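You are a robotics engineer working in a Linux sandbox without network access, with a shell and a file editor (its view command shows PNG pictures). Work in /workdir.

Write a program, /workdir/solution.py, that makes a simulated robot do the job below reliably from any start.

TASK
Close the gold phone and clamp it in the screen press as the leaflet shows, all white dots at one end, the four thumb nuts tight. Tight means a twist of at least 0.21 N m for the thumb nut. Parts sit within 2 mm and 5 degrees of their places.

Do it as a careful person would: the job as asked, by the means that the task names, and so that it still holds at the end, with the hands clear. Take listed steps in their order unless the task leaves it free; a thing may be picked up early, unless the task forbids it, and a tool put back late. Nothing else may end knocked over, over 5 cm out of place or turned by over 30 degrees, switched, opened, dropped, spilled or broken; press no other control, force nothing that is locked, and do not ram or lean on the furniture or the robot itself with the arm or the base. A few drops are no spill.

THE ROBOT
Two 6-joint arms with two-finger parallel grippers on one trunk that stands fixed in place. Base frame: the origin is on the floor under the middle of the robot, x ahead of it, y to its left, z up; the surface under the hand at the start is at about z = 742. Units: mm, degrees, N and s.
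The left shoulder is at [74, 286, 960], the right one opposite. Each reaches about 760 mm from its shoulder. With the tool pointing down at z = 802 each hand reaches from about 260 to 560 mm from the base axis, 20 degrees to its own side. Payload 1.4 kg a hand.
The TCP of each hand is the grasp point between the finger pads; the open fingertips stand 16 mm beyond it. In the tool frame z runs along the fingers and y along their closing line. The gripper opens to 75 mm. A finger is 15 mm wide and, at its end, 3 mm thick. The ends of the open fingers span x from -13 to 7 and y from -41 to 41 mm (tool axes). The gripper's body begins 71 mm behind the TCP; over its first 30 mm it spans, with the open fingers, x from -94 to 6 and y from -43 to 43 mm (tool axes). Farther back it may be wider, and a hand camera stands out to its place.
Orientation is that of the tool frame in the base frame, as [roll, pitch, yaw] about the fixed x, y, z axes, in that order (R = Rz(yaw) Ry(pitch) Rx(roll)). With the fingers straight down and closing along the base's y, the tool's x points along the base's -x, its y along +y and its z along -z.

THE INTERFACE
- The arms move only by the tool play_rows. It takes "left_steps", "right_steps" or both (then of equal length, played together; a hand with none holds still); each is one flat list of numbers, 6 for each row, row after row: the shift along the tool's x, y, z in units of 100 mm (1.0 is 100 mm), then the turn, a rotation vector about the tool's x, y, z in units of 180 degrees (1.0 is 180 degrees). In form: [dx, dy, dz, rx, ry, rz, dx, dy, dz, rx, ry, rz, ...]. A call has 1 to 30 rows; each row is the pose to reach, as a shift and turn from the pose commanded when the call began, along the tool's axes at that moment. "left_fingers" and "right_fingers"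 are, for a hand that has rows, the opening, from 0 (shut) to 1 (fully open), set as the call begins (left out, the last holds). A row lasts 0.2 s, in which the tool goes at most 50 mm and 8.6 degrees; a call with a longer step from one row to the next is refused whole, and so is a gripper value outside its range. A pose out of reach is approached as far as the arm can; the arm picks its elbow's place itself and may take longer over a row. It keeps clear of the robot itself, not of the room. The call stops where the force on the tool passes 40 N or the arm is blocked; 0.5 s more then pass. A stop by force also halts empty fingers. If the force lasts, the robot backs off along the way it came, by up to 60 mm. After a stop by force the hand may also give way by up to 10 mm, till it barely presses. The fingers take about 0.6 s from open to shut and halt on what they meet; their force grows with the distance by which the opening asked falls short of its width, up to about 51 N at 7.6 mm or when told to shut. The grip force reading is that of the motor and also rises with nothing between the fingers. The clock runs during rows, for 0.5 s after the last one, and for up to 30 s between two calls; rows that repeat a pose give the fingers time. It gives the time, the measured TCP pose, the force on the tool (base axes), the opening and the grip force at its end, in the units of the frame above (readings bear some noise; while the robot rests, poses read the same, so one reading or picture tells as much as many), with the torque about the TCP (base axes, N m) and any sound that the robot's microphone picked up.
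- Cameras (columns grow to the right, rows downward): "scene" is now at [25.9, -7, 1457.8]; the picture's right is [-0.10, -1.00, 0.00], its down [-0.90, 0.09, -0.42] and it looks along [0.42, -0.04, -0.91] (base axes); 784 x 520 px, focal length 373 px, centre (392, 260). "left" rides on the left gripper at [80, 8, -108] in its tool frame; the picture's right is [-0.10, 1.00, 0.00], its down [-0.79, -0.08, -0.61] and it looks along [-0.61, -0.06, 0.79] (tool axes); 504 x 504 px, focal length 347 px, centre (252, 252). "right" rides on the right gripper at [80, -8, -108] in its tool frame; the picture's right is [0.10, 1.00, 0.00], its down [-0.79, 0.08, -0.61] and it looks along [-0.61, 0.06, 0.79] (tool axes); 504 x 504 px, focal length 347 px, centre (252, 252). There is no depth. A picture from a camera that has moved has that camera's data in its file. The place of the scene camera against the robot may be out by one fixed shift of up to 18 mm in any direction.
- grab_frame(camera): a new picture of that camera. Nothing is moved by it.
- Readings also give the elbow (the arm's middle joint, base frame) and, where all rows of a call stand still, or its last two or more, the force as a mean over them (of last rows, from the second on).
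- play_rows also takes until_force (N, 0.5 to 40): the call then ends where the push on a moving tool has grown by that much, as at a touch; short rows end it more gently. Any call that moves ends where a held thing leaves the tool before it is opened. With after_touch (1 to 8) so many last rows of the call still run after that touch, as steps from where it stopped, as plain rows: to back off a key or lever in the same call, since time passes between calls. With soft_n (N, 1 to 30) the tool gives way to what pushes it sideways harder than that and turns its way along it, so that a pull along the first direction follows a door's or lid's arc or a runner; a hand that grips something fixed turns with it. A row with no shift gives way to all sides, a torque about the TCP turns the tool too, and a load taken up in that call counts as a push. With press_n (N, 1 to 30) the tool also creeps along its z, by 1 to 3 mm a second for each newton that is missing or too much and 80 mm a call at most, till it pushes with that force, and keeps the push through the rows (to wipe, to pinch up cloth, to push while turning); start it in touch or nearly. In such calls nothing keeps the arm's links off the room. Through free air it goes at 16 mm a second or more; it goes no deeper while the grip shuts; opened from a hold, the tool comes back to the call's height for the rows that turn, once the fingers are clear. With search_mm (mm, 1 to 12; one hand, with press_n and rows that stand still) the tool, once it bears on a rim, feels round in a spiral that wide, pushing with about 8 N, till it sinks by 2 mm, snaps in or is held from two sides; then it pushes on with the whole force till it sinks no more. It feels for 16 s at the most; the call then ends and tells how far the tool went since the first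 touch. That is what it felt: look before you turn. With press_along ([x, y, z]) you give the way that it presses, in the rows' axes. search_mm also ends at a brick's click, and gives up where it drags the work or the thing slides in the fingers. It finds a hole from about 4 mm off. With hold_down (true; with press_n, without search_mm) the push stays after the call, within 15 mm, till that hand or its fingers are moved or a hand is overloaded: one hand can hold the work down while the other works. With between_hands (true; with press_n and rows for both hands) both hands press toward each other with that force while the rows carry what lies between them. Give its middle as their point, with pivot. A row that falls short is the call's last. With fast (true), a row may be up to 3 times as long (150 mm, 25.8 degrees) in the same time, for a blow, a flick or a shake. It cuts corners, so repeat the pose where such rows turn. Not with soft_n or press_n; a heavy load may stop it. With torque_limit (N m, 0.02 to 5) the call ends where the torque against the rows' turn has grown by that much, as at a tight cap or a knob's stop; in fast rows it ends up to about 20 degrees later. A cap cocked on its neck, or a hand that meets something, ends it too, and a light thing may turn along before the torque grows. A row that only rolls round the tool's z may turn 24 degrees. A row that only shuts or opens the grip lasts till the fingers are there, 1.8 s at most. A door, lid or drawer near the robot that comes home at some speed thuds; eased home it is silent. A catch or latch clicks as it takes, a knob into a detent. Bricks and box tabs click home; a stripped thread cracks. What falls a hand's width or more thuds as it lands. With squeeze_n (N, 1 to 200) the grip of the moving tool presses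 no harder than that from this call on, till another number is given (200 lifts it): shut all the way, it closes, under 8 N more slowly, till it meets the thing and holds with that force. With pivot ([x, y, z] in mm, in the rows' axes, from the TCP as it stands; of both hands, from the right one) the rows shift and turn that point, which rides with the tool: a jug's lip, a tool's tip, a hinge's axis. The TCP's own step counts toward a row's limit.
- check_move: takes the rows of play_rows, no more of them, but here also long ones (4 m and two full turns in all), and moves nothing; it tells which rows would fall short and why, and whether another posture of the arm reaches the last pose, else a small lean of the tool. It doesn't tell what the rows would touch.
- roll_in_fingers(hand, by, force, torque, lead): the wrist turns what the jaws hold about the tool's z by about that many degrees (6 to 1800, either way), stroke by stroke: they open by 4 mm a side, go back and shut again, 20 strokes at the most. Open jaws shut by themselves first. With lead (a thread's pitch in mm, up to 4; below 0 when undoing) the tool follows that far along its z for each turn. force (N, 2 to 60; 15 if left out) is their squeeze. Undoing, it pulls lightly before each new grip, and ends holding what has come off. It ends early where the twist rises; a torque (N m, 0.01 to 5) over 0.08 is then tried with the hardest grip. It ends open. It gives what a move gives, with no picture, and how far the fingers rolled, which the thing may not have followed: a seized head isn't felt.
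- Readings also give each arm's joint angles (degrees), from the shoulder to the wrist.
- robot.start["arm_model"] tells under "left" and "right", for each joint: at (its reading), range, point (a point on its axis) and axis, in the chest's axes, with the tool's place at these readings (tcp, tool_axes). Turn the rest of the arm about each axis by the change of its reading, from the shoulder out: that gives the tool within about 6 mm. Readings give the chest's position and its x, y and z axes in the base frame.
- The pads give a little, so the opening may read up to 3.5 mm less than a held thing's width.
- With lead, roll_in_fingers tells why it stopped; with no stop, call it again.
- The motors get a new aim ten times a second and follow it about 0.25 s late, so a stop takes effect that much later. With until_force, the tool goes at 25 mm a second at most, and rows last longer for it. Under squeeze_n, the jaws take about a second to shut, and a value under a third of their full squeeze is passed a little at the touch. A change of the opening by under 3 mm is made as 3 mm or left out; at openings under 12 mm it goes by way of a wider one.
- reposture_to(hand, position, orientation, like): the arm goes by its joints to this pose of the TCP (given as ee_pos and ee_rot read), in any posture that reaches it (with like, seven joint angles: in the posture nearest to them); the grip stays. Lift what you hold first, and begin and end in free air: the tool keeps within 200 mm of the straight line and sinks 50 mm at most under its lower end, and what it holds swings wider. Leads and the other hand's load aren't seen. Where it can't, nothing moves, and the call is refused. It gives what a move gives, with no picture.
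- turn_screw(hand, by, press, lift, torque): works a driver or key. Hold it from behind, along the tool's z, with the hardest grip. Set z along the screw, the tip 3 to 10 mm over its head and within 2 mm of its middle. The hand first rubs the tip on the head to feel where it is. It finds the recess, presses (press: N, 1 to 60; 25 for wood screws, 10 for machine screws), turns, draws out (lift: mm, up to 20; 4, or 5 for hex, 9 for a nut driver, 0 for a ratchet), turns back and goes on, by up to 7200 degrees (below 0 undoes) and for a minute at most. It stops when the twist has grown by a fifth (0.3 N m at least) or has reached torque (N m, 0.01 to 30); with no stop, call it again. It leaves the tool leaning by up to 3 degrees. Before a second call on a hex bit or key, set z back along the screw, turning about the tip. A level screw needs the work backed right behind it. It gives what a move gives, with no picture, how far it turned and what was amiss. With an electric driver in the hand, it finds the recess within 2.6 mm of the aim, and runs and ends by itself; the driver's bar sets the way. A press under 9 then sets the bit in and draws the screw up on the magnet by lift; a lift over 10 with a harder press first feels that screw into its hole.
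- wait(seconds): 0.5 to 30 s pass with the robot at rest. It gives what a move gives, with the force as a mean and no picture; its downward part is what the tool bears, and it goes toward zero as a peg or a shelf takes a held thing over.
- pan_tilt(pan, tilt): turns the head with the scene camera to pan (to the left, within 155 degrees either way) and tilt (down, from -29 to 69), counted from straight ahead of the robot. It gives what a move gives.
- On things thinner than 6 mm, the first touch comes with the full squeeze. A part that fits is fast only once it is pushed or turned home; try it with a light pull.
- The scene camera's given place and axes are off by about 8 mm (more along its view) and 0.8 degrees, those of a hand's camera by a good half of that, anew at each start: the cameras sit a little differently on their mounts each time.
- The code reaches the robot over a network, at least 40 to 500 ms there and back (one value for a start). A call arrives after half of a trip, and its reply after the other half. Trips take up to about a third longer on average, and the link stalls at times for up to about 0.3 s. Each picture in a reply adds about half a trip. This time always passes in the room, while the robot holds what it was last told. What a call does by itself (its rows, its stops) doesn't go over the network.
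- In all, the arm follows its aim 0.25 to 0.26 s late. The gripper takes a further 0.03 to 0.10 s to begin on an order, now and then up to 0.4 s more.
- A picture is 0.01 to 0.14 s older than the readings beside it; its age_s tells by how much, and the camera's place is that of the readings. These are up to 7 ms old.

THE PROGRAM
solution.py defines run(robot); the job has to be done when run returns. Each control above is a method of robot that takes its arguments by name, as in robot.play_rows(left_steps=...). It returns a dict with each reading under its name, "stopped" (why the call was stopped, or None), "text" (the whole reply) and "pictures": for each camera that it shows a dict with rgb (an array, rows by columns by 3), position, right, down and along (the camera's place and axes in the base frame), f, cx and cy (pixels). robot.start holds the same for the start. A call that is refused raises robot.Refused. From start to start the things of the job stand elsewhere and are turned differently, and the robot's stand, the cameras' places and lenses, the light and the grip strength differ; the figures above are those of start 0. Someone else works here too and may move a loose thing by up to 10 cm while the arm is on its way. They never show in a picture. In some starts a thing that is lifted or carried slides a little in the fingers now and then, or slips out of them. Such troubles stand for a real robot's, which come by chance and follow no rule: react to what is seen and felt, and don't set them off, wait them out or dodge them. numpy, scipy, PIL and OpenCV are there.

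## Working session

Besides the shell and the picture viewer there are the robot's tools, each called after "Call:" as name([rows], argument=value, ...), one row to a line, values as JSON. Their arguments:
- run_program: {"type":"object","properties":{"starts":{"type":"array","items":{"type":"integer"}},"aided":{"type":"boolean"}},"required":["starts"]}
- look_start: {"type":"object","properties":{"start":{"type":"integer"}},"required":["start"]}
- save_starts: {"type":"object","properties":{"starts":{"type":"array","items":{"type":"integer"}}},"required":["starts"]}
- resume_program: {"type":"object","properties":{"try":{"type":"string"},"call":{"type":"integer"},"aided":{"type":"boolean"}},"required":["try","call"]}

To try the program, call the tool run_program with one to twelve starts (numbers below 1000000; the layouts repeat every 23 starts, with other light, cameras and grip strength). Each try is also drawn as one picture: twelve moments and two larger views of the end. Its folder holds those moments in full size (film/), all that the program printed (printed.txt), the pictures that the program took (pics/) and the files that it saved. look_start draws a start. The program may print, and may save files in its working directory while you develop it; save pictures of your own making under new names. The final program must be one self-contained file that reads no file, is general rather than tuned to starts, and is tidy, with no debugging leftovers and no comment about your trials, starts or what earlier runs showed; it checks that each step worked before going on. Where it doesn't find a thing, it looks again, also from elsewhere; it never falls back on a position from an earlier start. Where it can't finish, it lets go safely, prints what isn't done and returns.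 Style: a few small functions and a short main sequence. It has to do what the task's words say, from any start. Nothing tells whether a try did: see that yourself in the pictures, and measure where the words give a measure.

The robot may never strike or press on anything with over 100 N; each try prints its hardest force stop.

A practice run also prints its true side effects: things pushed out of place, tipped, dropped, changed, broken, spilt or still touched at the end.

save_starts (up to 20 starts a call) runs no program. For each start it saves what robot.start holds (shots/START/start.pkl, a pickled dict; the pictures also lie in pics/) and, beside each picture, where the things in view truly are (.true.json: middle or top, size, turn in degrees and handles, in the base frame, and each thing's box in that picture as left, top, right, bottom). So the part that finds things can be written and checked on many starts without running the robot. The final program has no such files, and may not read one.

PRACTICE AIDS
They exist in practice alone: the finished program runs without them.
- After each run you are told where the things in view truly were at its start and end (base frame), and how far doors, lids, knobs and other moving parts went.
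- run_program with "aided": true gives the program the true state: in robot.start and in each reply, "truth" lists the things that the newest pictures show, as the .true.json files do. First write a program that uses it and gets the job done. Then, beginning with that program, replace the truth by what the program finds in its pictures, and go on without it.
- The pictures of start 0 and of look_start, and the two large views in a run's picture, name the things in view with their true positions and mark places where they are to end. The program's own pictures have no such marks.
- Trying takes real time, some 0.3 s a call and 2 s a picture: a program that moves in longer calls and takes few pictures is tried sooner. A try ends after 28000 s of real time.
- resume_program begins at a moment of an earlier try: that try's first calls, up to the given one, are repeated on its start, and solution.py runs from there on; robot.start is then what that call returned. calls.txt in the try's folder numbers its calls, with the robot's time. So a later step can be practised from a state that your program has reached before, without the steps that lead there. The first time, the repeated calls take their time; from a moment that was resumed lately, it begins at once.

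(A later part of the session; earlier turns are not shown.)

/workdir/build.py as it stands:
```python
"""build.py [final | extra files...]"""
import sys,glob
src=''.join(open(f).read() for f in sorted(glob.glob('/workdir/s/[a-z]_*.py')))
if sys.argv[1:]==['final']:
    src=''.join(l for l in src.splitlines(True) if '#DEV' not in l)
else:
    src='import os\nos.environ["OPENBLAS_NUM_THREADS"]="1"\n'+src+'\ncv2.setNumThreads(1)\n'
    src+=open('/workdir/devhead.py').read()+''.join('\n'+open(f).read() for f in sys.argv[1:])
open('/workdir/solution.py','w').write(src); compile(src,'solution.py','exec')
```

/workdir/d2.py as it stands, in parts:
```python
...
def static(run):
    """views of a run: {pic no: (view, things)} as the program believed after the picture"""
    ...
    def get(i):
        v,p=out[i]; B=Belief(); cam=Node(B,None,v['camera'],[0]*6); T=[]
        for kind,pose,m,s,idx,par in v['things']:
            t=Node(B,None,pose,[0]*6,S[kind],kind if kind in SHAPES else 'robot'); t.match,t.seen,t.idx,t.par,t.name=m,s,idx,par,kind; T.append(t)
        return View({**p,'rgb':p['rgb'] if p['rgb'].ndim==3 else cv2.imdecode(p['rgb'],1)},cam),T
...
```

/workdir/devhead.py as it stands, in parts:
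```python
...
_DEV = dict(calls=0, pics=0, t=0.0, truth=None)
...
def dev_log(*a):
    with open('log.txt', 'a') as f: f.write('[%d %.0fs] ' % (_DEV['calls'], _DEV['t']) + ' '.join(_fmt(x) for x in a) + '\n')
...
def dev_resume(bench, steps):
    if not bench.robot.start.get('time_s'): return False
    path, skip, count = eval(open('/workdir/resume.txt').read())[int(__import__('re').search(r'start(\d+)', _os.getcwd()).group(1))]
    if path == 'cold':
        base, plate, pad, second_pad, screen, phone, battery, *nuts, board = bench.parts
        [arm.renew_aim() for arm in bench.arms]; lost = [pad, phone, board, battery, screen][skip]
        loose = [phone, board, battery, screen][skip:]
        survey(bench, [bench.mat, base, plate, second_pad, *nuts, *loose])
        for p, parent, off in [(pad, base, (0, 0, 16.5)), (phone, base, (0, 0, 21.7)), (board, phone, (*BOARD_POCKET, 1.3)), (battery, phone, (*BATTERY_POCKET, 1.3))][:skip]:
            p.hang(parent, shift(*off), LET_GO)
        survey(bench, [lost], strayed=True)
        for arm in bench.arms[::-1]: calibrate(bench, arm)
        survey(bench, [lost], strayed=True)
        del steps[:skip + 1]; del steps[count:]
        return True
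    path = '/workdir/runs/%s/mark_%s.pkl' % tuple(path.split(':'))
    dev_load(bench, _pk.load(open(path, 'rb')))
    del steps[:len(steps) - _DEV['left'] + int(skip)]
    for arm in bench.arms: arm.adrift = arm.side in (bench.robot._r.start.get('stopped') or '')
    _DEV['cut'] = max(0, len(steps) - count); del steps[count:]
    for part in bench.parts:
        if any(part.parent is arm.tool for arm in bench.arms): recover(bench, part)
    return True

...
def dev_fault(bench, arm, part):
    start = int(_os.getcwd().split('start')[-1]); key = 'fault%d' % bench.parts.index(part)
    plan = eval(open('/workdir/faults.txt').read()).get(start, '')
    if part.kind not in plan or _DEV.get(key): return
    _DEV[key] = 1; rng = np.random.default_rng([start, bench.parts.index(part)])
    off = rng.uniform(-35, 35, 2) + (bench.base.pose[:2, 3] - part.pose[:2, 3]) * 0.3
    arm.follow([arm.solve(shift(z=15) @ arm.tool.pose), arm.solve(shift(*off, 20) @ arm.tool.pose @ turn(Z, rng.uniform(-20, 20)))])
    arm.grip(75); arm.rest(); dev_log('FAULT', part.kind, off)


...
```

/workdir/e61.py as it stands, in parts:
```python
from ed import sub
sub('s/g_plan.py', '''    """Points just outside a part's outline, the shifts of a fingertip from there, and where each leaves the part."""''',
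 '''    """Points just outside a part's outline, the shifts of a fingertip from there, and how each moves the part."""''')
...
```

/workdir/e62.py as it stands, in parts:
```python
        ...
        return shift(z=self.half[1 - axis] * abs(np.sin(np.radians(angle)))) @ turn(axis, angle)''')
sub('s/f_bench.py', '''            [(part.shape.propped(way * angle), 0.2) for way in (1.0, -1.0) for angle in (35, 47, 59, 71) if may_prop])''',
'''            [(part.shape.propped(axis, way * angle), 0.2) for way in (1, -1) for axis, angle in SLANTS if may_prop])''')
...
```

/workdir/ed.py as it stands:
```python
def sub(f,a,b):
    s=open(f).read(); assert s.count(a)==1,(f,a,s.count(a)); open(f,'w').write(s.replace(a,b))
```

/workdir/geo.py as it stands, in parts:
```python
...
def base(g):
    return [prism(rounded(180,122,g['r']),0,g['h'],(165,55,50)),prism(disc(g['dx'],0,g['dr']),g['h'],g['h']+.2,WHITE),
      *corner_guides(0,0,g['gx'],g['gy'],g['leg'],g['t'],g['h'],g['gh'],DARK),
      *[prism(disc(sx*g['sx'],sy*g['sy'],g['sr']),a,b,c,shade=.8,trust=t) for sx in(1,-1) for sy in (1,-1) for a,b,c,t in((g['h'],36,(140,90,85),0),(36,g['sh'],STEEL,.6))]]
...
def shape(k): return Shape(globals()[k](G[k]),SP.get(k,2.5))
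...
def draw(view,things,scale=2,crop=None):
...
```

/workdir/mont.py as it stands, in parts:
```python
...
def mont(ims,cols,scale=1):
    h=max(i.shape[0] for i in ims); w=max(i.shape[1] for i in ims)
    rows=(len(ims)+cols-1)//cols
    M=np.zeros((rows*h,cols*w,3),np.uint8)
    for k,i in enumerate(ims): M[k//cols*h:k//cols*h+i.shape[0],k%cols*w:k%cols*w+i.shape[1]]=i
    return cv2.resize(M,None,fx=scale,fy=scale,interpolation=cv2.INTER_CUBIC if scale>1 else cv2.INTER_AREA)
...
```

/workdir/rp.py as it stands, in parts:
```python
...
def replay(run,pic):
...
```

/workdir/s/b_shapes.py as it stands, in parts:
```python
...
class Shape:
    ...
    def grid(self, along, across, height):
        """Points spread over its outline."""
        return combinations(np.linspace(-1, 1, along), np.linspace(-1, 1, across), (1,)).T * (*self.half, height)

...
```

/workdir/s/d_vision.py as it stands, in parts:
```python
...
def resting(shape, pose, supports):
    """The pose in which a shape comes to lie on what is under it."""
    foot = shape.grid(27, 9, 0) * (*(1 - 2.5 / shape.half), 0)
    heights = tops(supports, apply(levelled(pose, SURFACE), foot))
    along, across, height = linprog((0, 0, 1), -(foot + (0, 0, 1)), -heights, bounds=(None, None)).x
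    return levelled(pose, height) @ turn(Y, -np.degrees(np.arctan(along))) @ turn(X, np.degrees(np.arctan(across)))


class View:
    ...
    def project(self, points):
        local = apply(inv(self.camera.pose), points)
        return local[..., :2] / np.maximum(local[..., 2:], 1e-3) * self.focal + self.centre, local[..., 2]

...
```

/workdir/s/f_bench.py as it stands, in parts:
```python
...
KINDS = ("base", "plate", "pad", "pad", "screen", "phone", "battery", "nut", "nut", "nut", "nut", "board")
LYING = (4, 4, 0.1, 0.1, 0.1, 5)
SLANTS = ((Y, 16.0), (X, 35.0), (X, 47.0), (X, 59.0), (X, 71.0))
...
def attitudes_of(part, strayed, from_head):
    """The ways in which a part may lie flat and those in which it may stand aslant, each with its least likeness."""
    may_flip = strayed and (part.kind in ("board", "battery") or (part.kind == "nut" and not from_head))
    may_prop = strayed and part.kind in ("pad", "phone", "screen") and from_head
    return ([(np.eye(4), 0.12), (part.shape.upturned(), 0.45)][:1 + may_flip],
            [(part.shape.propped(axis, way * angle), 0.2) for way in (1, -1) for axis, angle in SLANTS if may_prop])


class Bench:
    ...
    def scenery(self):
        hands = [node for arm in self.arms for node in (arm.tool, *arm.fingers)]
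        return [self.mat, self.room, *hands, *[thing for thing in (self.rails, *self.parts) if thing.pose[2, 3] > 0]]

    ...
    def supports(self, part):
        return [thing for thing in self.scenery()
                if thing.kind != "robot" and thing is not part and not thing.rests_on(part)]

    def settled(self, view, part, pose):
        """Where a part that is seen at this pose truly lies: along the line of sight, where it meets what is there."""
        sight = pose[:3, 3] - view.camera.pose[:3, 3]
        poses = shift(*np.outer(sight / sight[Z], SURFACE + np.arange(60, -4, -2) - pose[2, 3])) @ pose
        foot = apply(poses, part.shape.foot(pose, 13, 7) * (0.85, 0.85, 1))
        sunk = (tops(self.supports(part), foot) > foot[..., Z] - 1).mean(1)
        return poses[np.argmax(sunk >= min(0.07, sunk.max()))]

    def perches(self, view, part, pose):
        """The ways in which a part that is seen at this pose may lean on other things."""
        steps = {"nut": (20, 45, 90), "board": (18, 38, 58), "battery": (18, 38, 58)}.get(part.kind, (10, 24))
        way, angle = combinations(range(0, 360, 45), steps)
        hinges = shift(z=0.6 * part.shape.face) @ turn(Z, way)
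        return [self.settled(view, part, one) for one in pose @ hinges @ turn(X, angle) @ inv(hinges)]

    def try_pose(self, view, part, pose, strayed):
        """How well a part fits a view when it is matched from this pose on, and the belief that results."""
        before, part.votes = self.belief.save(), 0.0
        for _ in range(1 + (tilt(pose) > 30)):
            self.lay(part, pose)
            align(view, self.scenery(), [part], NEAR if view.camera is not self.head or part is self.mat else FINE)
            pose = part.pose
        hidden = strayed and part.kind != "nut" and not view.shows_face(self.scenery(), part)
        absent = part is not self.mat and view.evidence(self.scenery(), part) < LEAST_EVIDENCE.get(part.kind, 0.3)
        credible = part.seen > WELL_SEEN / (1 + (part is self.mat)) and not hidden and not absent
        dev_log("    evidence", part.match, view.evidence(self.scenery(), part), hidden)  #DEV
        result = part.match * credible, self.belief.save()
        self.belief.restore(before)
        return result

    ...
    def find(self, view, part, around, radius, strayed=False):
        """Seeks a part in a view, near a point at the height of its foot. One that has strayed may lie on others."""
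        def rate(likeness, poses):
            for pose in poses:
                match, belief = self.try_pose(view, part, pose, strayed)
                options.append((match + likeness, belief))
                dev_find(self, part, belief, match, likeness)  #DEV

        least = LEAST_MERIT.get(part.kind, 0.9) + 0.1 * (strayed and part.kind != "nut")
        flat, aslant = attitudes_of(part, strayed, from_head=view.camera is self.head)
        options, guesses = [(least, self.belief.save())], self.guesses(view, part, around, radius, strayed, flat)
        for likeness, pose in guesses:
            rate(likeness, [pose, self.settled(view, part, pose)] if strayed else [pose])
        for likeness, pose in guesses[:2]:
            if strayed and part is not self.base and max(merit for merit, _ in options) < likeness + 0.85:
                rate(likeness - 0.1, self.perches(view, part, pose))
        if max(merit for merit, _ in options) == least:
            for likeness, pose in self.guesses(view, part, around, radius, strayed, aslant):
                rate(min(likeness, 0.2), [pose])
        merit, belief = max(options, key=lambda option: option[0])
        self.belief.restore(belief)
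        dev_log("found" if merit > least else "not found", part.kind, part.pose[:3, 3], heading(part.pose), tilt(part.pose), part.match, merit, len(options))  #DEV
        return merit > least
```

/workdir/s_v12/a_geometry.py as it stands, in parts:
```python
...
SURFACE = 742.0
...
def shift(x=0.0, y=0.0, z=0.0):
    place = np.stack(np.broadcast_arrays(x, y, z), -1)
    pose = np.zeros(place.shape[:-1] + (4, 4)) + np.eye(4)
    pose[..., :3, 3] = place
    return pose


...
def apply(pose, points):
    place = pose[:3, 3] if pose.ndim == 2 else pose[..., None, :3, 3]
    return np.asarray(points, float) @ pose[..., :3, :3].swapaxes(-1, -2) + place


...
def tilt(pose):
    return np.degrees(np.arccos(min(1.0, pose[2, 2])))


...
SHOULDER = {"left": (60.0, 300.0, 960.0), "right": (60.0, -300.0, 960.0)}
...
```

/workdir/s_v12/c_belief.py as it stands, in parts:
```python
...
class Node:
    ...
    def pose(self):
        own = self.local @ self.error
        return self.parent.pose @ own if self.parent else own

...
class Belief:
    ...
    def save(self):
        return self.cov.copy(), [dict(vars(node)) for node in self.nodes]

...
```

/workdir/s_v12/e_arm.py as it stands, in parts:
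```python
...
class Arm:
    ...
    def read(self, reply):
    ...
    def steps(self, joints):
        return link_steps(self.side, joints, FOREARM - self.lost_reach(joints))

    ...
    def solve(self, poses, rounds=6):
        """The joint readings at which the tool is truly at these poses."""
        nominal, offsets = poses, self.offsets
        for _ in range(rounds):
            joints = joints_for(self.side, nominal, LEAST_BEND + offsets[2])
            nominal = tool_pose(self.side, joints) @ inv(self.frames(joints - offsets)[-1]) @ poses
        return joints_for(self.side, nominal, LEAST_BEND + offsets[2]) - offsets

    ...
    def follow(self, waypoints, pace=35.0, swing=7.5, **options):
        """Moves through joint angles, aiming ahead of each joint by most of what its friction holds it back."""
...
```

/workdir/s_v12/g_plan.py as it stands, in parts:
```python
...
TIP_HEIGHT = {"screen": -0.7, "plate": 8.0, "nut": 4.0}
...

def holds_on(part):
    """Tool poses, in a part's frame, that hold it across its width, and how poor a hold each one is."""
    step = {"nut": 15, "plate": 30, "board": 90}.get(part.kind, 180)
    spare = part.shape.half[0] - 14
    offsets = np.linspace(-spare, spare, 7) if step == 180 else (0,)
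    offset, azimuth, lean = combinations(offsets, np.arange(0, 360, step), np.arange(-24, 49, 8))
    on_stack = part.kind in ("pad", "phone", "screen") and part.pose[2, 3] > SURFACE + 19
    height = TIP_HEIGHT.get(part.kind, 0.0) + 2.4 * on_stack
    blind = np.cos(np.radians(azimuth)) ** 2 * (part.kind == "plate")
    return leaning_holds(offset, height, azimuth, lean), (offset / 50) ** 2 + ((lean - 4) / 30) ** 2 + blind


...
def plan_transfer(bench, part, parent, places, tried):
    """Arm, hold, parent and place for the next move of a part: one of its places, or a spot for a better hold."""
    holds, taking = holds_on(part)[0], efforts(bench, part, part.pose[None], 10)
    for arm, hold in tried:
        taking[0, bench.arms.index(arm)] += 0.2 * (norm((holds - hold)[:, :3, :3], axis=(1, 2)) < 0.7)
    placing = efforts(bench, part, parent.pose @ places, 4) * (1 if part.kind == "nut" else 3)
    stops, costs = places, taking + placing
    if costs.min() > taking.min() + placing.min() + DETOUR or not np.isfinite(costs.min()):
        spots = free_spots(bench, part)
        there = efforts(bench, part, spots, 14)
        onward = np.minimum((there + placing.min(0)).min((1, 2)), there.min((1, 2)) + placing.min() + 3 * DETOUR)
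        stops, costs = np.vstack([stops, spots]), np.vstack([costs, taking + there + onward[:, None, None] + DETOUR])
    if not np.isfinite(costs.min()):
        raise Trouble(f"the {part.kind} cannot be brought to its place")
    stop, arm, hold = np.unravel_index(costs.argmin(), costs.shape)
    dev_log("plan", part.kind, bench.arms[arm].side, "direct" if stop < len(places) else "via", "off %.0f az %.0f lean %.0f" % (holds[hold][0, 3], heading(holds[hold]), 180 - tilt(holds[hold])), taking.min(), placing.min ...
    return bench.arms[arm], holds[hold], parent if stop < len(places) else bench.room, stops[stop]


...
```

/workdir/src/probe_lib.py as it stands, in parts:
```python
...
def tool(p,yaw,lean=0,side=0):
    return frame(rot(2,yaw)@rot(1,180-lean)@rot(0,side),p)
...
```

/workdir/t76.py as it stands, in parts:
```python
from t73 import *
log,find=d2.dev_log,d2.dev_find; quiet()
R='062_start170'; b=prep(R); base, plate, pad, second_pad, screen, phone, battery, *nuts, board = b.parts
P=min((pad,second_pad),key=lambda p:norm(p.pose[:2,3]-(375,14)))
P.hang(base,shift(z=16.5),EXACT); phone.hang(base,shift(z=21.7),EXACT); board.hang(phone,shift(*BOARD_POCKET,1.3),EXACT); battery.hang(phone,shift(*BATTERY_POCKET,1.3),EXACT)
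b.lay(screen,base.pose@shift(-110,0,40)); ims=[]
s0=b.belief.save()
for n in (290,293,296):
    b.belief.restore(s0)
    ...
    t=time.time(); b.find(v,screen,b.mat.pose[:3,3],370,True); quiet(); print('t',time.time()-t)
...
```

```bash
cd /workdir && grep -v "evidence\|route\|  find \|steer\|pic \|swinging\|second look\|vantage\|MARK\|pick miss" runs/064_start170/log.txt | cut -c1-150 | awk -F'[[ ]' '$2>=170' | head -60; cat t75.py | head -20
```

```text
[170 720s]   grip screen 57.70 57.80
[171 720s]   held [-0.98 -0.53  0.03  0.26  0.44 -0.61] 0.82
[190 744s]   misfit screen [ 1.12 -1.68  1.12 -0.07 -0.48  0.16] 0.55
[204 759s]   misfit screen [ 1.13 -1.24  1.03  0.06 -0.54  0.27] 0.49
[218 774s]   misfit screen [ 1.52 -1.06  1.    0.1  -0.47  0.  ] 0.52
[236 794s]   misfit screen [ 0.76 -0.39  1.07  0.28 -0.49  0.2 ] 0.56
[239 798s]   misfit screen [ 2.76 -1.01  1.79  1.05  0.18 -1.03] 0.78
[239 798s] plan screen left direct off -20 az 180 lean 16 0.83 0.60 2.04 [-23.  60.  43.  68. -13. -49.] [-23.  58.  46.  66. -13. -50.]
[247 810s]   grip screen 57.70 0.00
[247 810s] TROUBLE the screen was not gripped
[250 815s] plan screen left direct off -20 az 180 lean 16 0.84 0.59 2.23 [-22.  60.  43.  68. -13. -48.] [-23.  58.  47.  65. -12. -50.]
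[266 836s]   grip screen 57.70 0.00
[266 836s] TROUBLE the screen was not gripped
[269 840s] plan screen left direct off -20 az 180 lean 16 0.84 0.59 2.42 [-22.  60.  43.  68. -13. -50.] [-23.  58.  47.  65. -12. -50.]
[281 854s]   grip screen 57.70 57.50
[282 854s]   held [-0.22  0.17  2.34  0.03 -0.37  0.11] 0.92
[301 875s]   misfit screen [ 0.04 -0.85  1.62 -0.43  0.91  0.08] 0.89
[314 888s]   misfit screen [-0.52 -0.09  1.76 -0.02  1.52  0.01] 0.92
[331 907s]   misfit screen [-0.6  -0.21  1.64  0.15  1.53  0.07] 0.93
[351 929s]   misfit screen [-0.1  -0.25  1.63  0.22  1.42  0.04] 0.92
[351 929s] TROUBLE the screen does not go down
[365 949s] plan screen right via off -0 az 180 lean 0 0.02 0.60 2.23 [32. 50. 70. 55.  1. 80.] [ 39.  49.  72.  54.   1. 103.]
[374 967s]   grip screen 57.70 57.50
[375 967s]   held [ 0.09  0.16  2.51 -0.14 -0.07  0.1 ] 0.80
[377 972s] STOPPED stopped in row 9 (right hand): the held thing left the tool; the commanded pose is now the measured one
[377 972s] TROUBLE the right arm: stopped in row 9 (right hand): the held thing left the tool; the commanded pose is now the measured one
[386 984s] plan screen right via off 0 az -0 lean 0 0.02 0.59 2.22 [ 50.  52.  66.  57.   2. -67.] [ 50.  53.  64.  58.   2. -66.]
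[389 990s] not found screen [366.05  -0.74 741.75] -58.83 0.14 0.37 1.00 39
[394 1000s]   grip screen 57.70 57.50
[395 1000s]   held [ 0.49  0.24  1.3  -0.21  0.02  0.02] 0.83
[407 1016s] plan screen right via off -0 az 180 lean 0 0.22 0.61 2.45 [ 39.  49.  73.  53.   1. 103.] [ 39.  48.  73.  53.   1. 103.]
[415 1030s]   grip screen 57.70 57.50
[416 1030s]   held [-0.46  0.12  2.07 -0.33 -0.13  0.57] 0.80
[433 1051s] plan screen right via off 0 az -0 lean 0 0.22 0.59 2.42 [ 51.  54.  63.  58.   2. -66.] [ 51.  54.  64.  58.   2. -66.]
[436 1058s] not found screen [367.24   8.97 741.75] -61.28 0.00 0.51 1.00 39
[442 1070s]   grip screen 57.70 57.80
[443 1070s]   held [-4.71 -0.52  2.5  -0.82  2.77  0.75] 0.70
[451 1080s] plan screen left direct off -4 az 180 lean 16 0.42 0.62 2.52 [-41.  47.  77.  42.   6.  21.] [-21.  62.  41.  68. -12. -49.]
[460 1097s]   grip screen 57.70 57.50
[461 1097s]   held [ 0.21  0.18  0.61  0.04 -0.45  0.21] 0.82
[479 1120s]   misfit screen [-0.35 -0.39  1.56  0.04  1.1   0.01] 0.85
[492 1134s]   misfit screen [-0.33 -0.5   1.41  0.17  1.71  0.03] 0.88
[502 1144s]   misfit screen [-0.1  -0.24  1.64  0.28  1.76  0.03] 0.85
[515 1158s]   misfit screen [ 0.61 -0.75  1.49  0.35  1.89  0.08] 0.79
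[515 1158s] TROUBLE the screen does not go down
[533 1182s] plan screen right via off 0 az -0 lean 0 0.42 0.60 2.62 [ 49.  48.  74.  53.   1. -83.] [ 54.  49.  73.  53.   1. -78.]
[537 1192s] found screen [375.62 -20.11 749.32] -44.41 4.39 0.77 1.31 37
[543 1204s]   grip screen 57.70 57.20
[544 1204s]   held [ 0.88  0.22  0.35  0.79 -0.46 -0.15] 0.82
[563 1227s] plan screen right via off -0 az 180 lean 0 0.42 0.60 2.62 [42. 49. 73. 53.  1. 90.] [42. 48. 75. 52.  1. 90.]
[573 1244s]   grip screen 57.70 57.50
[574 1244s]   held [-0.03 -0.25  1.06 -0.55 -0.06 -0.18] 0.69
[586 1259s] plan screen left direct off -4 az 180 lean 16 0.53 0.60 2.69 [-43.  42.  85.  37.   1.   5.] [-21.  61.  41.  67. -12. -49.]
[597 1279s]   grip screen 57.70 57.50
[598 1279s]   held [2.13 0.24 2.13 0.4  0.51 0.52] 0.86
[617 1303s]   misfit screen [ 1.07 -0.59  1.2   0.05 -1.04  0.04] 0.89
[630 1316s]   misfit screen [ 0.78 -0.43  0.99  0.04 -1.49  0.09] 0.90
[649 1337s]   misfit screen [ 0.68  0.38  1.16 -0.31 -1.41  0.25] 0.91
[673 1364s]   misfit screen [ 0.38 -0.33  1.38 -0.51 -1.51  0.13] 0.90
[673 1364s] TROUBLE the screen does not go down
from rp import *
import rp
run=sys.argv[1]; g=static(run); ims=[]
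for pic in g.keys:
    v0=g.raw[pic][0]
    if len(ims)<25:
        b,v,tr=replay(run,pic); nut=[p for p in b.parts if p.kind=='nut' and p.parent is b.room][0]
        T=[t for t in tr if 'nut' in t['name'] and t['centre'][2]<785]
        print(pic,v0['call'],nut.pose[:3,3],round(nut.match,2),round(nut.seen),b.base.pose[:2,3],[(t['centre'],t['tilt']) for t in T])
        if v.camera is b.head:
            c=v.project(nut.pose[:3,3])[0].astype(int); im=draw(v,b.scenery(),[nut],4,(c[0]-42,c[0]+42,c[1]-42,c[1]+42))
        else: im=cv2.resize(draw(v,b.scenery(),[nut],1)[::-1,::-1],(336,336),interpolation=cv2.INTER_AREA)
        cv2.putText(im,str(v0['call']),(4,16),0,.6,(0,255,255),2); ims.append(im)
cv2.imwrite('pics/m.png',mont(ims,5))
```

```bash
cd /workdir && cat > t78.py <<'EOF'
"""t78.py run kind call,call,... : logged belief drawn on pictures"""
from rp import *
run,kind=sys.argv[1:3]; want=[int(x) for x in sys.argv[3].split(',')]; g=static(run); ims=[]; done=set()
for pic in g.keys[::-1]:
    v0=g.raw[pic][0]
    if v0['call'] in want and v0['call'] not in done:
        done.add(v0['call'])
        b,v,tr=replay(run,pic); P=[p for p in b.parts if p.kind==kind][0]
        T=[t for t in tr or [] if kind in t['name'] and 'base' not in t['name']]
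        print(v0['call'],P.pose[:3,3],round(tilt(P.pose)),round(P.match,2),round(P.seen),b.base.pose[:2,3],[(t['centre'],t['tilt']) for t in T][:1])
        if v.camera is b.head:
            c=v.project(P.pose[:3,3])[0].astype(int); im=draw(v,b.scenery(),[P],4,(c[0]-50,c[0]+50,c[1]-50,c[1]+50))
        else: im=cv2.resize(draw(v,b.scenery(),[P],1)[::-1,::-1],(400,400),interpolation=cv2.INTER_AREA)
        cv2.putText(im,str(v0['call']),(4,16),0,.6,(0,255,255),2); ims.append(im)
cv2.imwrite('pics/m.png',mont(ims[::-1],4))
EOF
python3 t78.py 064_start170 screen 42,44,58,60,161,171,174,176,190,236,239,282 | tac
```

```text
42 [448.48  71.7  767.62] 9 0.84 116 [518.19 114.46] [([472.0, 78.0, 764.0], 20)]
44 [449.28  72.02 767.88] 13 0.44 81 [518.46 114.68] [([472.0, 78.0, 764.0], 20)]
58 [447.98  71.44 767.38] 10 0.84 109 [517.77 114.2 ] [([472.0, 78.0, 764.0], 20)]
60 [445.83  70.04 766.05] 17 0.74 65 [517.95 114.33] [([472.0, 78.0, 764.0], 20)]
161 [426.83  73.9  742.62] 2 0.88 81 [516.56 112.77] [([451.0, 78.0, 760.0], 17)]
171 [427.52  71.77 744.18] 3 0.84 70 [516.72 112.86] [([453.0, 76.0, 760.0], 17)]
174 [513.74 113.97 801.45] 3 0.64 100 [517.33 113.58] [([538.0, 117.0, 818.0], 16)]
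176 [517.91 113.41 777.01] 2 0.58 92 [517.4  113.39] [([542.0, 117.0, 793.0], 17)]
190 [519.33 114.26 770.96] 2 0.6 86 [517.04 113.32] [([544.0, 119.0, 787.0], 17)]
236 [518.76 114.36 771.43] 1 0.55 85 [517.43 113.44] [([543.0, 119.0, 787.0], 15)]
239 [520.71 114.57 771.2 ] 1 0.78 100 [517.49 113.23] [([547.0, 121.0, 771.0], 1)]
282 [522.62 116.4  770.14] 0 0.92 93 [517.02 113.66] [([548.0, 124.0, 771.0], 1)]
```

View /workdir/pics/m.png

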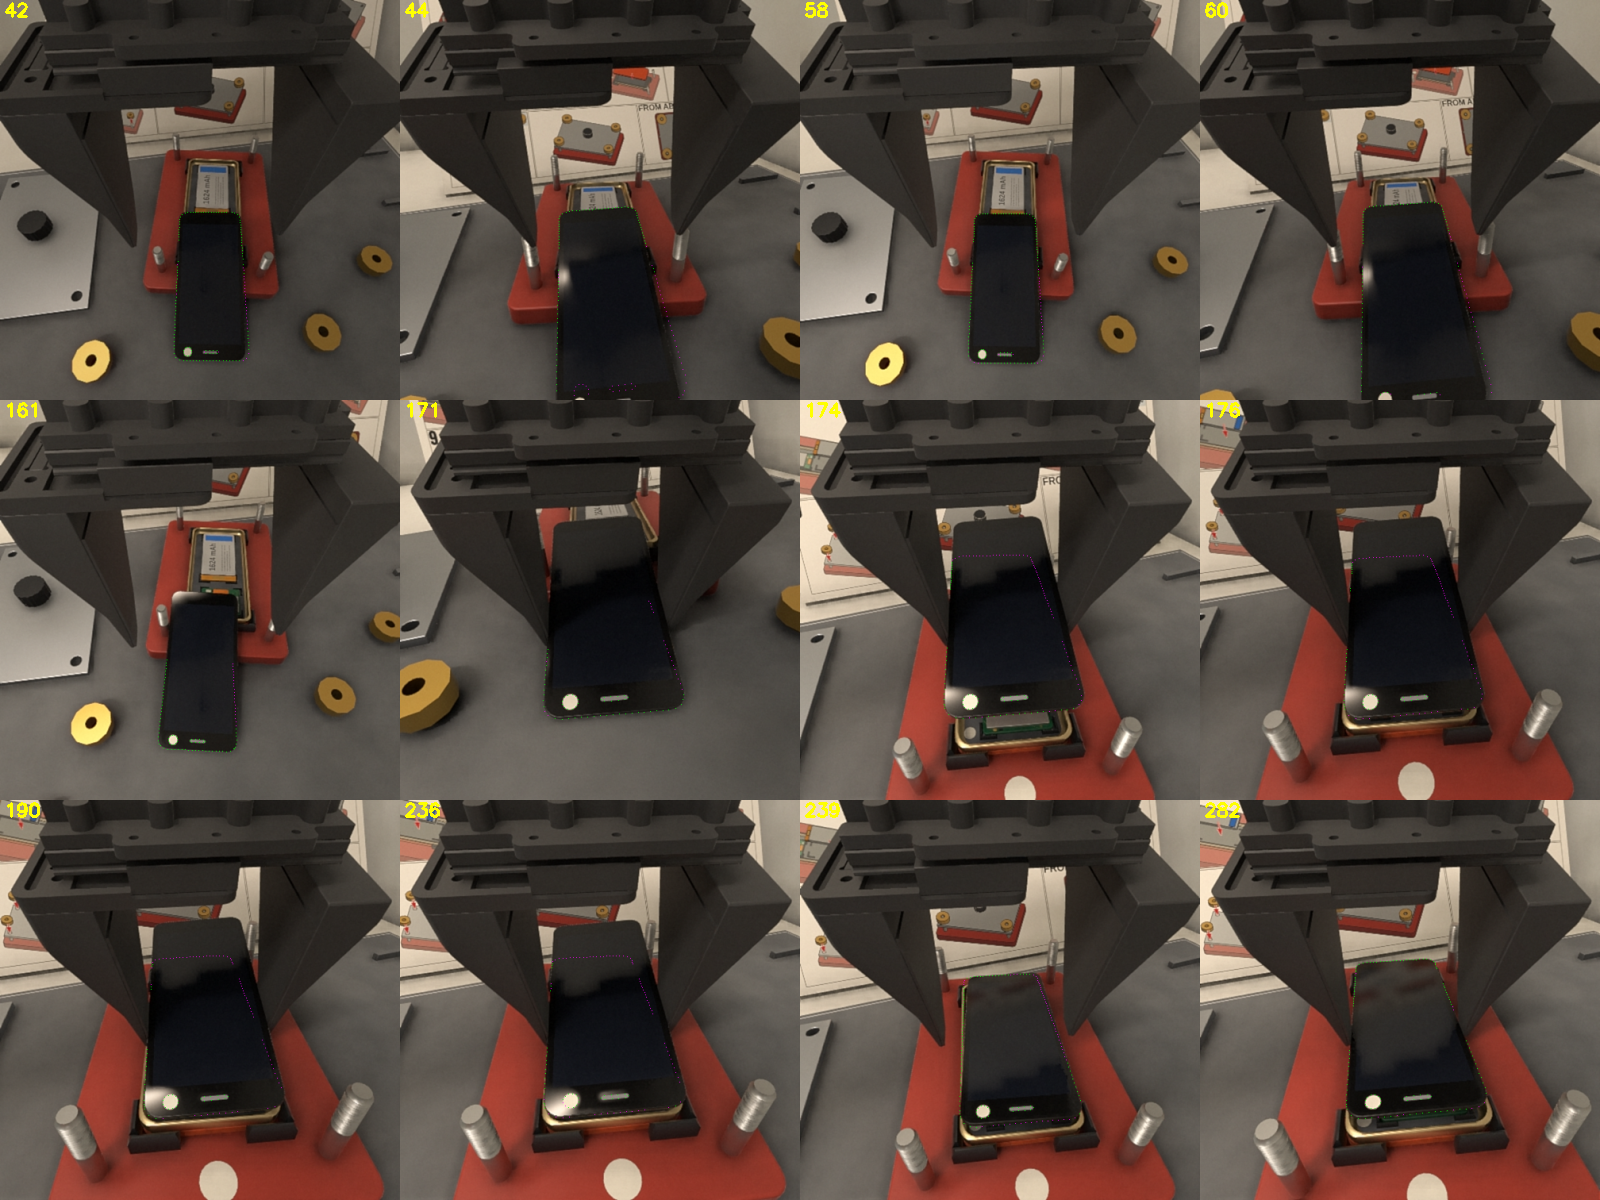

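```bash
cd /workdir && cat > e63.py <<'EOF'
from ed import sub
sub('s/f_bench.py', '''LYING = (4''', '''SLABS = ("pad", "phone", "screen")
LYING = (4''')
sub('s/f_bench.py', 'part.kind in ("pad", "phone", "screen") and from_head', 'part.kind in SLABS and from_head')
sub('s/f_bench.py', '''    def perches(self''', '''    def landings(self, view, part, pose):
        """The ways in which a part that is seen at this pose may have landed: on the mat, on things, or on both."""
        on_top = self.settled(view, part, pose)
        tipped = resting(part.shape, on_top, self.supports(part))
        tipped[:3, 3] = pose[:3, 3]
        return [pose, on_top, *[self.settled(view, part, tipped)] * (part.kind in SLABS and tilt(tipped) > 3)]

    def is_unsteady(self, part):
        """Whether a fairly level slab is taken to float, or to cut through what is there."""
        if part.kind not in SLABS or tilt(part.pose) > 30:
            return False
        ends = apply(np.array([part.pose, resting(part.shape, part.pose, self.supports(part))]), part.shape.grid(2, 2, 0))
        return np.ptp(ends[..., Z], axis=0).max() > 7

    def perches(self''')
sub('s/f_bench.py', '''        result = part.match * credible, self.belief.save()''', '''        result = part.match * credible - 0.15 * (strayed and self.is_unsteady(part)), self.belief.save()''')
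sub('s/f_bench.py', '[pose, self.settled(view, part, pose)] if strayed else [pose]', 'self.landings(view, part, pose) if strayed else [pose]')
sub('s/f_bench.py', '''        ends = apply(np.array([part.pose, resting(part.shape, part.pose, self.supports(part))]), part.shape.grid(2, 2, 0))
        return np.ptp(ends[..., Z], axis=0).max() > 7''', '''        change = resting(part.shape, part.pose, self.supports(part)) - part.pose
        return np.abs(apply(change, part.shape.grid(2, 2, 0))[:, Z]).max() > 7''')
sub('s/g_plan.py', '''def holds_on(part):''', '''def is_aslant(part):
    return part.kind in SLABS and tilt(part.pose) > 8


def holds_on(part):''')
sub('s/g_plan.py', '''    on_stack = part.kind in ("pad", "phone", "screen") and part.pose[2, 3] > SURFACE + 19
    height = TIP_HEIGHT.get(part.kind, 0.0) + 2.4 * on_stack''', '''    on_stack = part.kind in SLABS and part.pose[2, 3] > SURFACE + 19
    height = TIP_HEIGHT.get(part.kind, 0.0) + (-1.5 if is_aslant(part) else 2.4 * on_stack)''')
sub('s/g_plan.py', '''    stops, costs = places, taking + placing
''', '''    stops, costs = places, taking + placing + 10 * (is_aslant(part) and parent is not bench.room)
''')
EOF
python3 e63.py && grep -n "def apply" -A4 s/a_geometry.py && sed -i 's/^b.lay(screen,base.pose@shift(-110,0,40)); ims=\[\]/b.lay(screen,base.pose@shift(0,0,140)); ims=[]/' t76.py && python3 t76.py 2>&1 | cut -c1-200 | grep -v evidence; sed -n 1,14p t28.py; ls t*.py | wc -l; grep -l "strayed\|,True)" t*.py | tr '\n' ' '
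```

```text
50:def apply(pose, points):
51-    place = pose[:3, 3] if pose.ndim == 2 else pose[..., None, :3, 3]
52-    return np.asarray(points, float) @ pose[..., :3, :3].swapaxes(-1, -2) + place
53-
54-
290 [516.59 113.96 742.  ] 0.720537460467687 [(0.41, array([450.53,  69.72, 742.01]), 32)]
Traceback (most recent call last):
  File "/workdir/t76.py", line 12, in <module>
    t=time.time(); b.find(v,screen,b.mat.pose[:3,3],370,True); quiet(); print('t',time.time()-t)
                   ~~~~~~^^^^^^^^^^^^^^^^^^^^^^^^^^^^^^^^^^^^
  File "/workdir/s/f_bench.py", line 192, in find
    rate(likeness, self.landings(view, part, pose) if strayed else [pose])
                   ~~~~~~~~~~~~~^^^^^^^^^^^^^^^^^^
  File "/workdir/s/f_bench.py", line 121, in landings
    return [pose, on_top, *[self.settled(view, part, tipped)] * (part.kind in SLABS and tilt(tipped) > 3)]
                           ~~~~~~~~~~~~~~~~~~~~~~~~~~~~~~~~~~~^~~~~~~~~~~~~~~~~~~~~~~~~~~~~~~~~~~~~~~~~~~
TypeError: can't multiply sequence by non-int of type 'numpy.bool'
from rp import *
import d2
d2.dev_log=d2.dev_find=lambda *a:0
def first_pics():
    if os.path.exists('firstpics.pkl'): return pickle.load(open('firstpics.pkl','rb'))
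    out=[]
    for d in sorted(glob.glob('runs/0[23]*_start*')):
        if not os.path.exists(d+'/calls.pkl'): continue
        with open(d+'/calls.pkl','rb') as h:
            C=[pickle.load(h) for _ in range(7)]
        if C[0][2].get('time_s'): continue
        k=[i for i,c in enumerate(C) if c[0]=='grab_frame']
        if k: out.append((d[5:],C[0][2],C[k[0]-1][2],C[k[0]][2]['pictures']['scene']))
    pickle.dump(out,open('firstpics.pkl','wb')); return out
82
t23.py t25.py t26.py t3.py t31.py t32.py t60.py t61.py t73.py t74.py t76.py 
```

```bash
cd /workdir && python3 - <<'EOF'
from ed import sub
sub('s/f_bench.py', '''        return [pose, on_top, *[self.settled(view, part, tipped)] * (part.kind in SLABS and tilt(tipped) > 3)]''',
'''        return [pose, on_top] + ([self.settled(view, part, tipped)] if part.kind in SLABS and tilt(tipped) > 3 else [])''')
EOF
python3 t76.py 2>&1 | cut -c1-200 | grep -v evidence; cat t74.py | head -30; cat t60.py | head -30
```

```text
290 [516.59 113.96 742.  ] 0.720537460467687 [(0.41, array([450.53,  69.72, 742.01]), 32)]
  find screen [437.39  67.37 770.11] 30.26 0.16 0.73 58.30 0.41461262
  find screen [447.06  70.53 760.33] 33.17 15.77 0.95 62.08 0.41461262
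found screen [447.06  70.53 760.33] 33.17 15.77 0.95 1.37 4
t 2.1732420921325684
293 [516.59 113.96 742.  ] 0.7241875119283198 [(0.4, array([452.2 ,  66.36, 742.01]), 28)]
  find screen [437.01  67.03 770.03] 29.53 0.20 0.69 58.05 0.40263116
  find screen [447.17  70.09 760.07] 32.88 15.34 0.94 62.28 0.40263116
found screen [447.17  70.09 760.07] 32.88 15.34 0.94 1.35 4
t 2.115297555923462
296 [516.58 113.93 742.  ] 0.7158912963631726 [(0.43, array([450.62,  69.77, 742.01]), 32)]
  find screen [437.55  67.19 770.05] 30.54 0.14 0.74 60.01 0.4311741
  find screen [447.05  70.58 760.22] 33.12 15.68 0.95 62.92 0.4311741
found screen [447.05  70.58 760.22] 33.12 15.68 0.95 1.38 4
t 2.2028467655181885
from t73 import *
quiet()
R='058_start148'; b=prep(R); b.parts[2].hang(b.base,shift(z=16.5),EXACT)
b.lay(b.phone,b.base.pose@shift(0,-40,24)); ims=[]; s1=b.belief.save()
for n in (127,133):
  b.belief.restore(s1); v=head(b,f'runs/{R}/pics/{n}_scene.png'); b.track(v,NEAR); s0=b.belief.save()
  for a in (40.,45.,50.,55.,60.,65.,70.):
    b.belief.restore(s0); t=time.time()
    G=b.guesses(v,b.phone,b.mat.pose[:3,3],370,True,[(b.phone.shape.propped(x),.1) for x in (-a,a)]); t=time.time()-t; out=[]
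    for l,P in G:
        b.belief.restore(s0); m,bel=b.try_pose(v,b.phone,P,True); b.belief.restore(bel); p=b.phone
        out.append('%.2f %s %d -> m %.2f tilt %d'%(l,P[:2,3].round(),heading(P),m,tilt(p.pose)))
    print(a,'%.1fs'%t,' | '.join(out))
"""t60.py devrun mark run kind idx pics..."""
from rp import *
import d2
def view_of(b,run,name):
    f=f'runs/{run}/pics/{name}'; p=json.load(open(f+'.json')); p['rgb']=cv2.imread(f+'.png')[...,::-1]
    if 'scene' in name:
        for a in b.arms: a.tool.hang(a.tool.parent,inv(a.tool.parent.pose)@a.frames(np.array(PARKED[a.side],float))[-1],EXACT)
        b.head.hang(b.room,camera_pose(p),(12,12,15,.6,.6,.6)); return View(p,b.head)
dev,mk,run,idx=sys.argv[1],int(sys.argv[2]),sys.argv[3],int(sys.argv[4])
for name in sys.argv[5:]:
    b=from_mark(dev,mk); part=b.parts[idx]; v=view_of(b,run,name); part.hang(b.room,shift(430,80,742),LYING)
    b.track(v,NEAR); print(name,[(t.kind,round(float(t.match),2)) for t in b.parts])
    b.find(v,part,b.mat.pose[:3,3],370,True)
    cv2.imwrite('pics/m.png',draw(v,b.scenery(),None,4,(220,540,180,420)))
```

```bash
cd /workdir && python3 - <<'EOF'
from ed import sub
sub('devhead.py', """    if not bench.robot.start.get('time_s'): return False
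""", """    if 'cut' in eval(open('/workdir/faults.txt').read()).get(int(_os.getcwd().split('start')[-1]), ''): _DEV['cut'] = len(steps) - 7; del steps[7:]
    if not bench.robot.start.get('time_s'): return False
""")
sub('devhead.py', """    arm.follow([arm.solve(shift(z=15) @ arm.tool.pose), arm.solve(shift(*off, 20)""", """    if 'far' in plan:
        way = rng.uniform(0, 2 * np.pi); off = bench.base.pose[:2, :2] @ (rng.uniform(0.6, 1.1) * np.array([95 * np.cos(way), 70 * np.sin(way)]))
        if off @ (arm.tool.pose[:2, 3] - SHOULDER[arm.side][:2]) > 0: off = -off
        dev_log('far fault')
    arm.follow([arm.solve(shift(z=15) @ arm.tool.pose), arm.solve(shift(*off, 20)""")
EOF
python3 build.py; python3 - <<'EOF'
print(open('/workdir/faults.txt').read())
EOF
```

```text
{}
```

Call:
resume_program(try="062_start170", call=251, aided=true)

```text
start 170: the program ran to its end; ended at 655 s after 191 calls; force stops 0; side effects: none; picture: runs/065_start170/film.png
truly, at the start (base frame, mm): screen press base middle [542.0, 121.0, 770.0], turned 32.0 degrees; pressing pad middle [265.0, 124.0, 744.0], turned -45.0 degrees; open gold phone middle [654.0, 39.0, 745.0], turned 45.0 degrees; small logic board middle [455.0, 26.0, 744.0], turned 175.0 degrees; narrow silver battery middle [464.0, -58.0, 744.0], turned -23.0 degrees; small phone screen middle [718.0, -25.0, 751.0], turned 45.0 degrees; pressing pad middle [375.0, 14.0, 744.0], turned -45.0 degrees; press plate middle [420.0, 253.0, 756.0], turned 42.0 degrees; thumb nut middle [492.0, -20.0, 749.0], turned -69.0 degrees; thumb nut middle [528.0, -108.0, 749.0], turned -5.0 degrees; thumb nut middle [583.0, -40.0, 749.0], turned -135.0 degrees; thumb nut middle [370.0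, 119.0, 749.0], turned -55.0 degrees; shield can middle [194.0, 251.0, 744.0], turned -45.0 degrees; tablet main board middle [223.0, 329.0, 751.0], turned -45.0 degrees; tablet battery middle [325.0, 375.0, 745.0], turned -45.0 degrees; tablet battery middle [269.0, 431.0, 745.0], turned -45.0 degrees
truly, at the end (base frame, mm): screen press base middle [542.0, 121.0, 770.0], turned 32.0 degrees; pressing pad middle [542.0, 121.0, 775.0], turned 32.0 degrees; open gold phone middle [543.0, 121.0, 766.0], turned 32.0 degrees; small phone screen middle [542.0, 121.0, 771.0], turned 32.0 degrees; pressing pad middle [543.0, 121.0, 760.0], turned 32.0 degrees; press plate middle [420.0, 253.0, 756.0], turned 42.0 degrees; thumb nut middle [492.0, -20.0, 749.0], turned -69.0 degrees; thumb nut middle [528.0, -108.0, 749.0], turned -5.0 degrees; thumb nut middle [583.0, -40.0, 749.0], turned -135.0 degrees; thumb nut middle [370.0, 119.0, 749.0], turned -55.0 degrees; tablet main board middle [223.0, 329.0, 751.0], turned -45.0 degrees; tablet battery middle [269.0, 431.0, 745.0], turned -45.0 degrees; tablet battery middle [325.0, 375.0, 745.0], turned -45.0 degrees; shield can middle [194.0, 251.0, 744.0], turned -45.0 degrees; open tablet middle [127.0, 537.0, 755.0], turned -45.0 degrees; tablet leaflet middle [289.0, 699.0, 873.0], turned -45.0 degrees
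```

```bash
cd /workdir && cp final_v5.py solution.py; cat > lg.sh <<'EOF'
#!/bin/bash
# lg.sh run_start from count
grep -v "evidence\|route\|  find \|steer\|pic \|swinging\|second look\|vantage\|MARK\|pick miss\|stroke\|twist" runs/$1/log.txt | cut -c1-${4:-130} | awk -F'[[ ]' -v a=$2 '$2>=a' | head -$3
EOF
chmod +x lg.sh; ./lg.sh 065_start170 8 40
```

```text
[10 403s] found screen [444.3   71.52 766.28] 33.71 17.96 0.96 1.29 20
[39 453s] found screen [448.02  71.24 759.88] 33.18 16.30 0.95 1.37 4
[39 453s] plan screen right via off -18 az 180 lean 8 0.10 0.55 2.38 [46. 55. 58. 38.  7. 14.] [ 45.  51.  68.  59.   9. 108.]
[48 471s]   grip screen 57.70 57.50
[49 471s]   held [ 1.42  0.22  2.21 -0.51  0.18  0.05] 0.96
[59 487s] plan screen left direct off -4 az 180 lean 16 0.01 0.56 0.65 [-41.  46.  78.  41.   5.  22.] [-21.  61.  43.  67. -12. -
[69 504s]   grip screen 57.70 57.20
[70 504s]   held [-1.09  0.02  1.32 -0.23  0.15  0.05] 0.91
[86 525s]   misfit screen [ 1.13 -0.22  0.57  0.04 -0.12 -0.07] 0.89
[106 547s]   misfit screen [ 0.79 -0.05  0.28  0.07 -0.15 -0.03] 0.96
[109 551s]   misfit screen [ 0.62  0.11  0.22 -0.    0.23 -0.01] 0.98
[109 551s] plan pad left via off 2 az 180 lean 8 0.08 0.62 2.38 [-42.  36. 100.  52.   0.   7.] [-43.  56.  61.  71.   0.   5.]
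[117 564s]   grip pad 57.80 57.50
[118 564s]   held [-2.2  -0.07  0.09 -0.34 -0.4  -0.12] 0.95
[127 577s] plan pad left direct off -4 az 180 lean 16 0.02 0.62 0.92 [-43.  35.  98.  31.   1.   6.] [-21.  61.  41.  69. -12. -49
[135 588s]   grip pad 57.80 57.00
[136 588s]   held [-1.    0.04  0.41 -0.12  0.07 -0.18] 0.99
[152 609s]   misfit pad [-1.83  1.97  0.36  0.    0.17  0.1 ] 0.95
[170 629s]   misfit pad [ 0.1   0.76  0.71 -0.58 -0.42  0.18] 0.98
[181 640s]   misfit pad [-0.79  0.86  0.34 -0.76 -0.02 -0.06] 0.99
[184 643s]   misfit pad [-0.71  0.87 -0.77 -0.54  0.04 -0.08] 0.99
```

```bash
cd /workdir && rm -rf s_v13 && cp -r s s_v13 && python3 -c "
print({s:'pad phone screen far cut' for s in range(100,108)})" > faults.txt && python3 build.py
```

```text
(no output)
```

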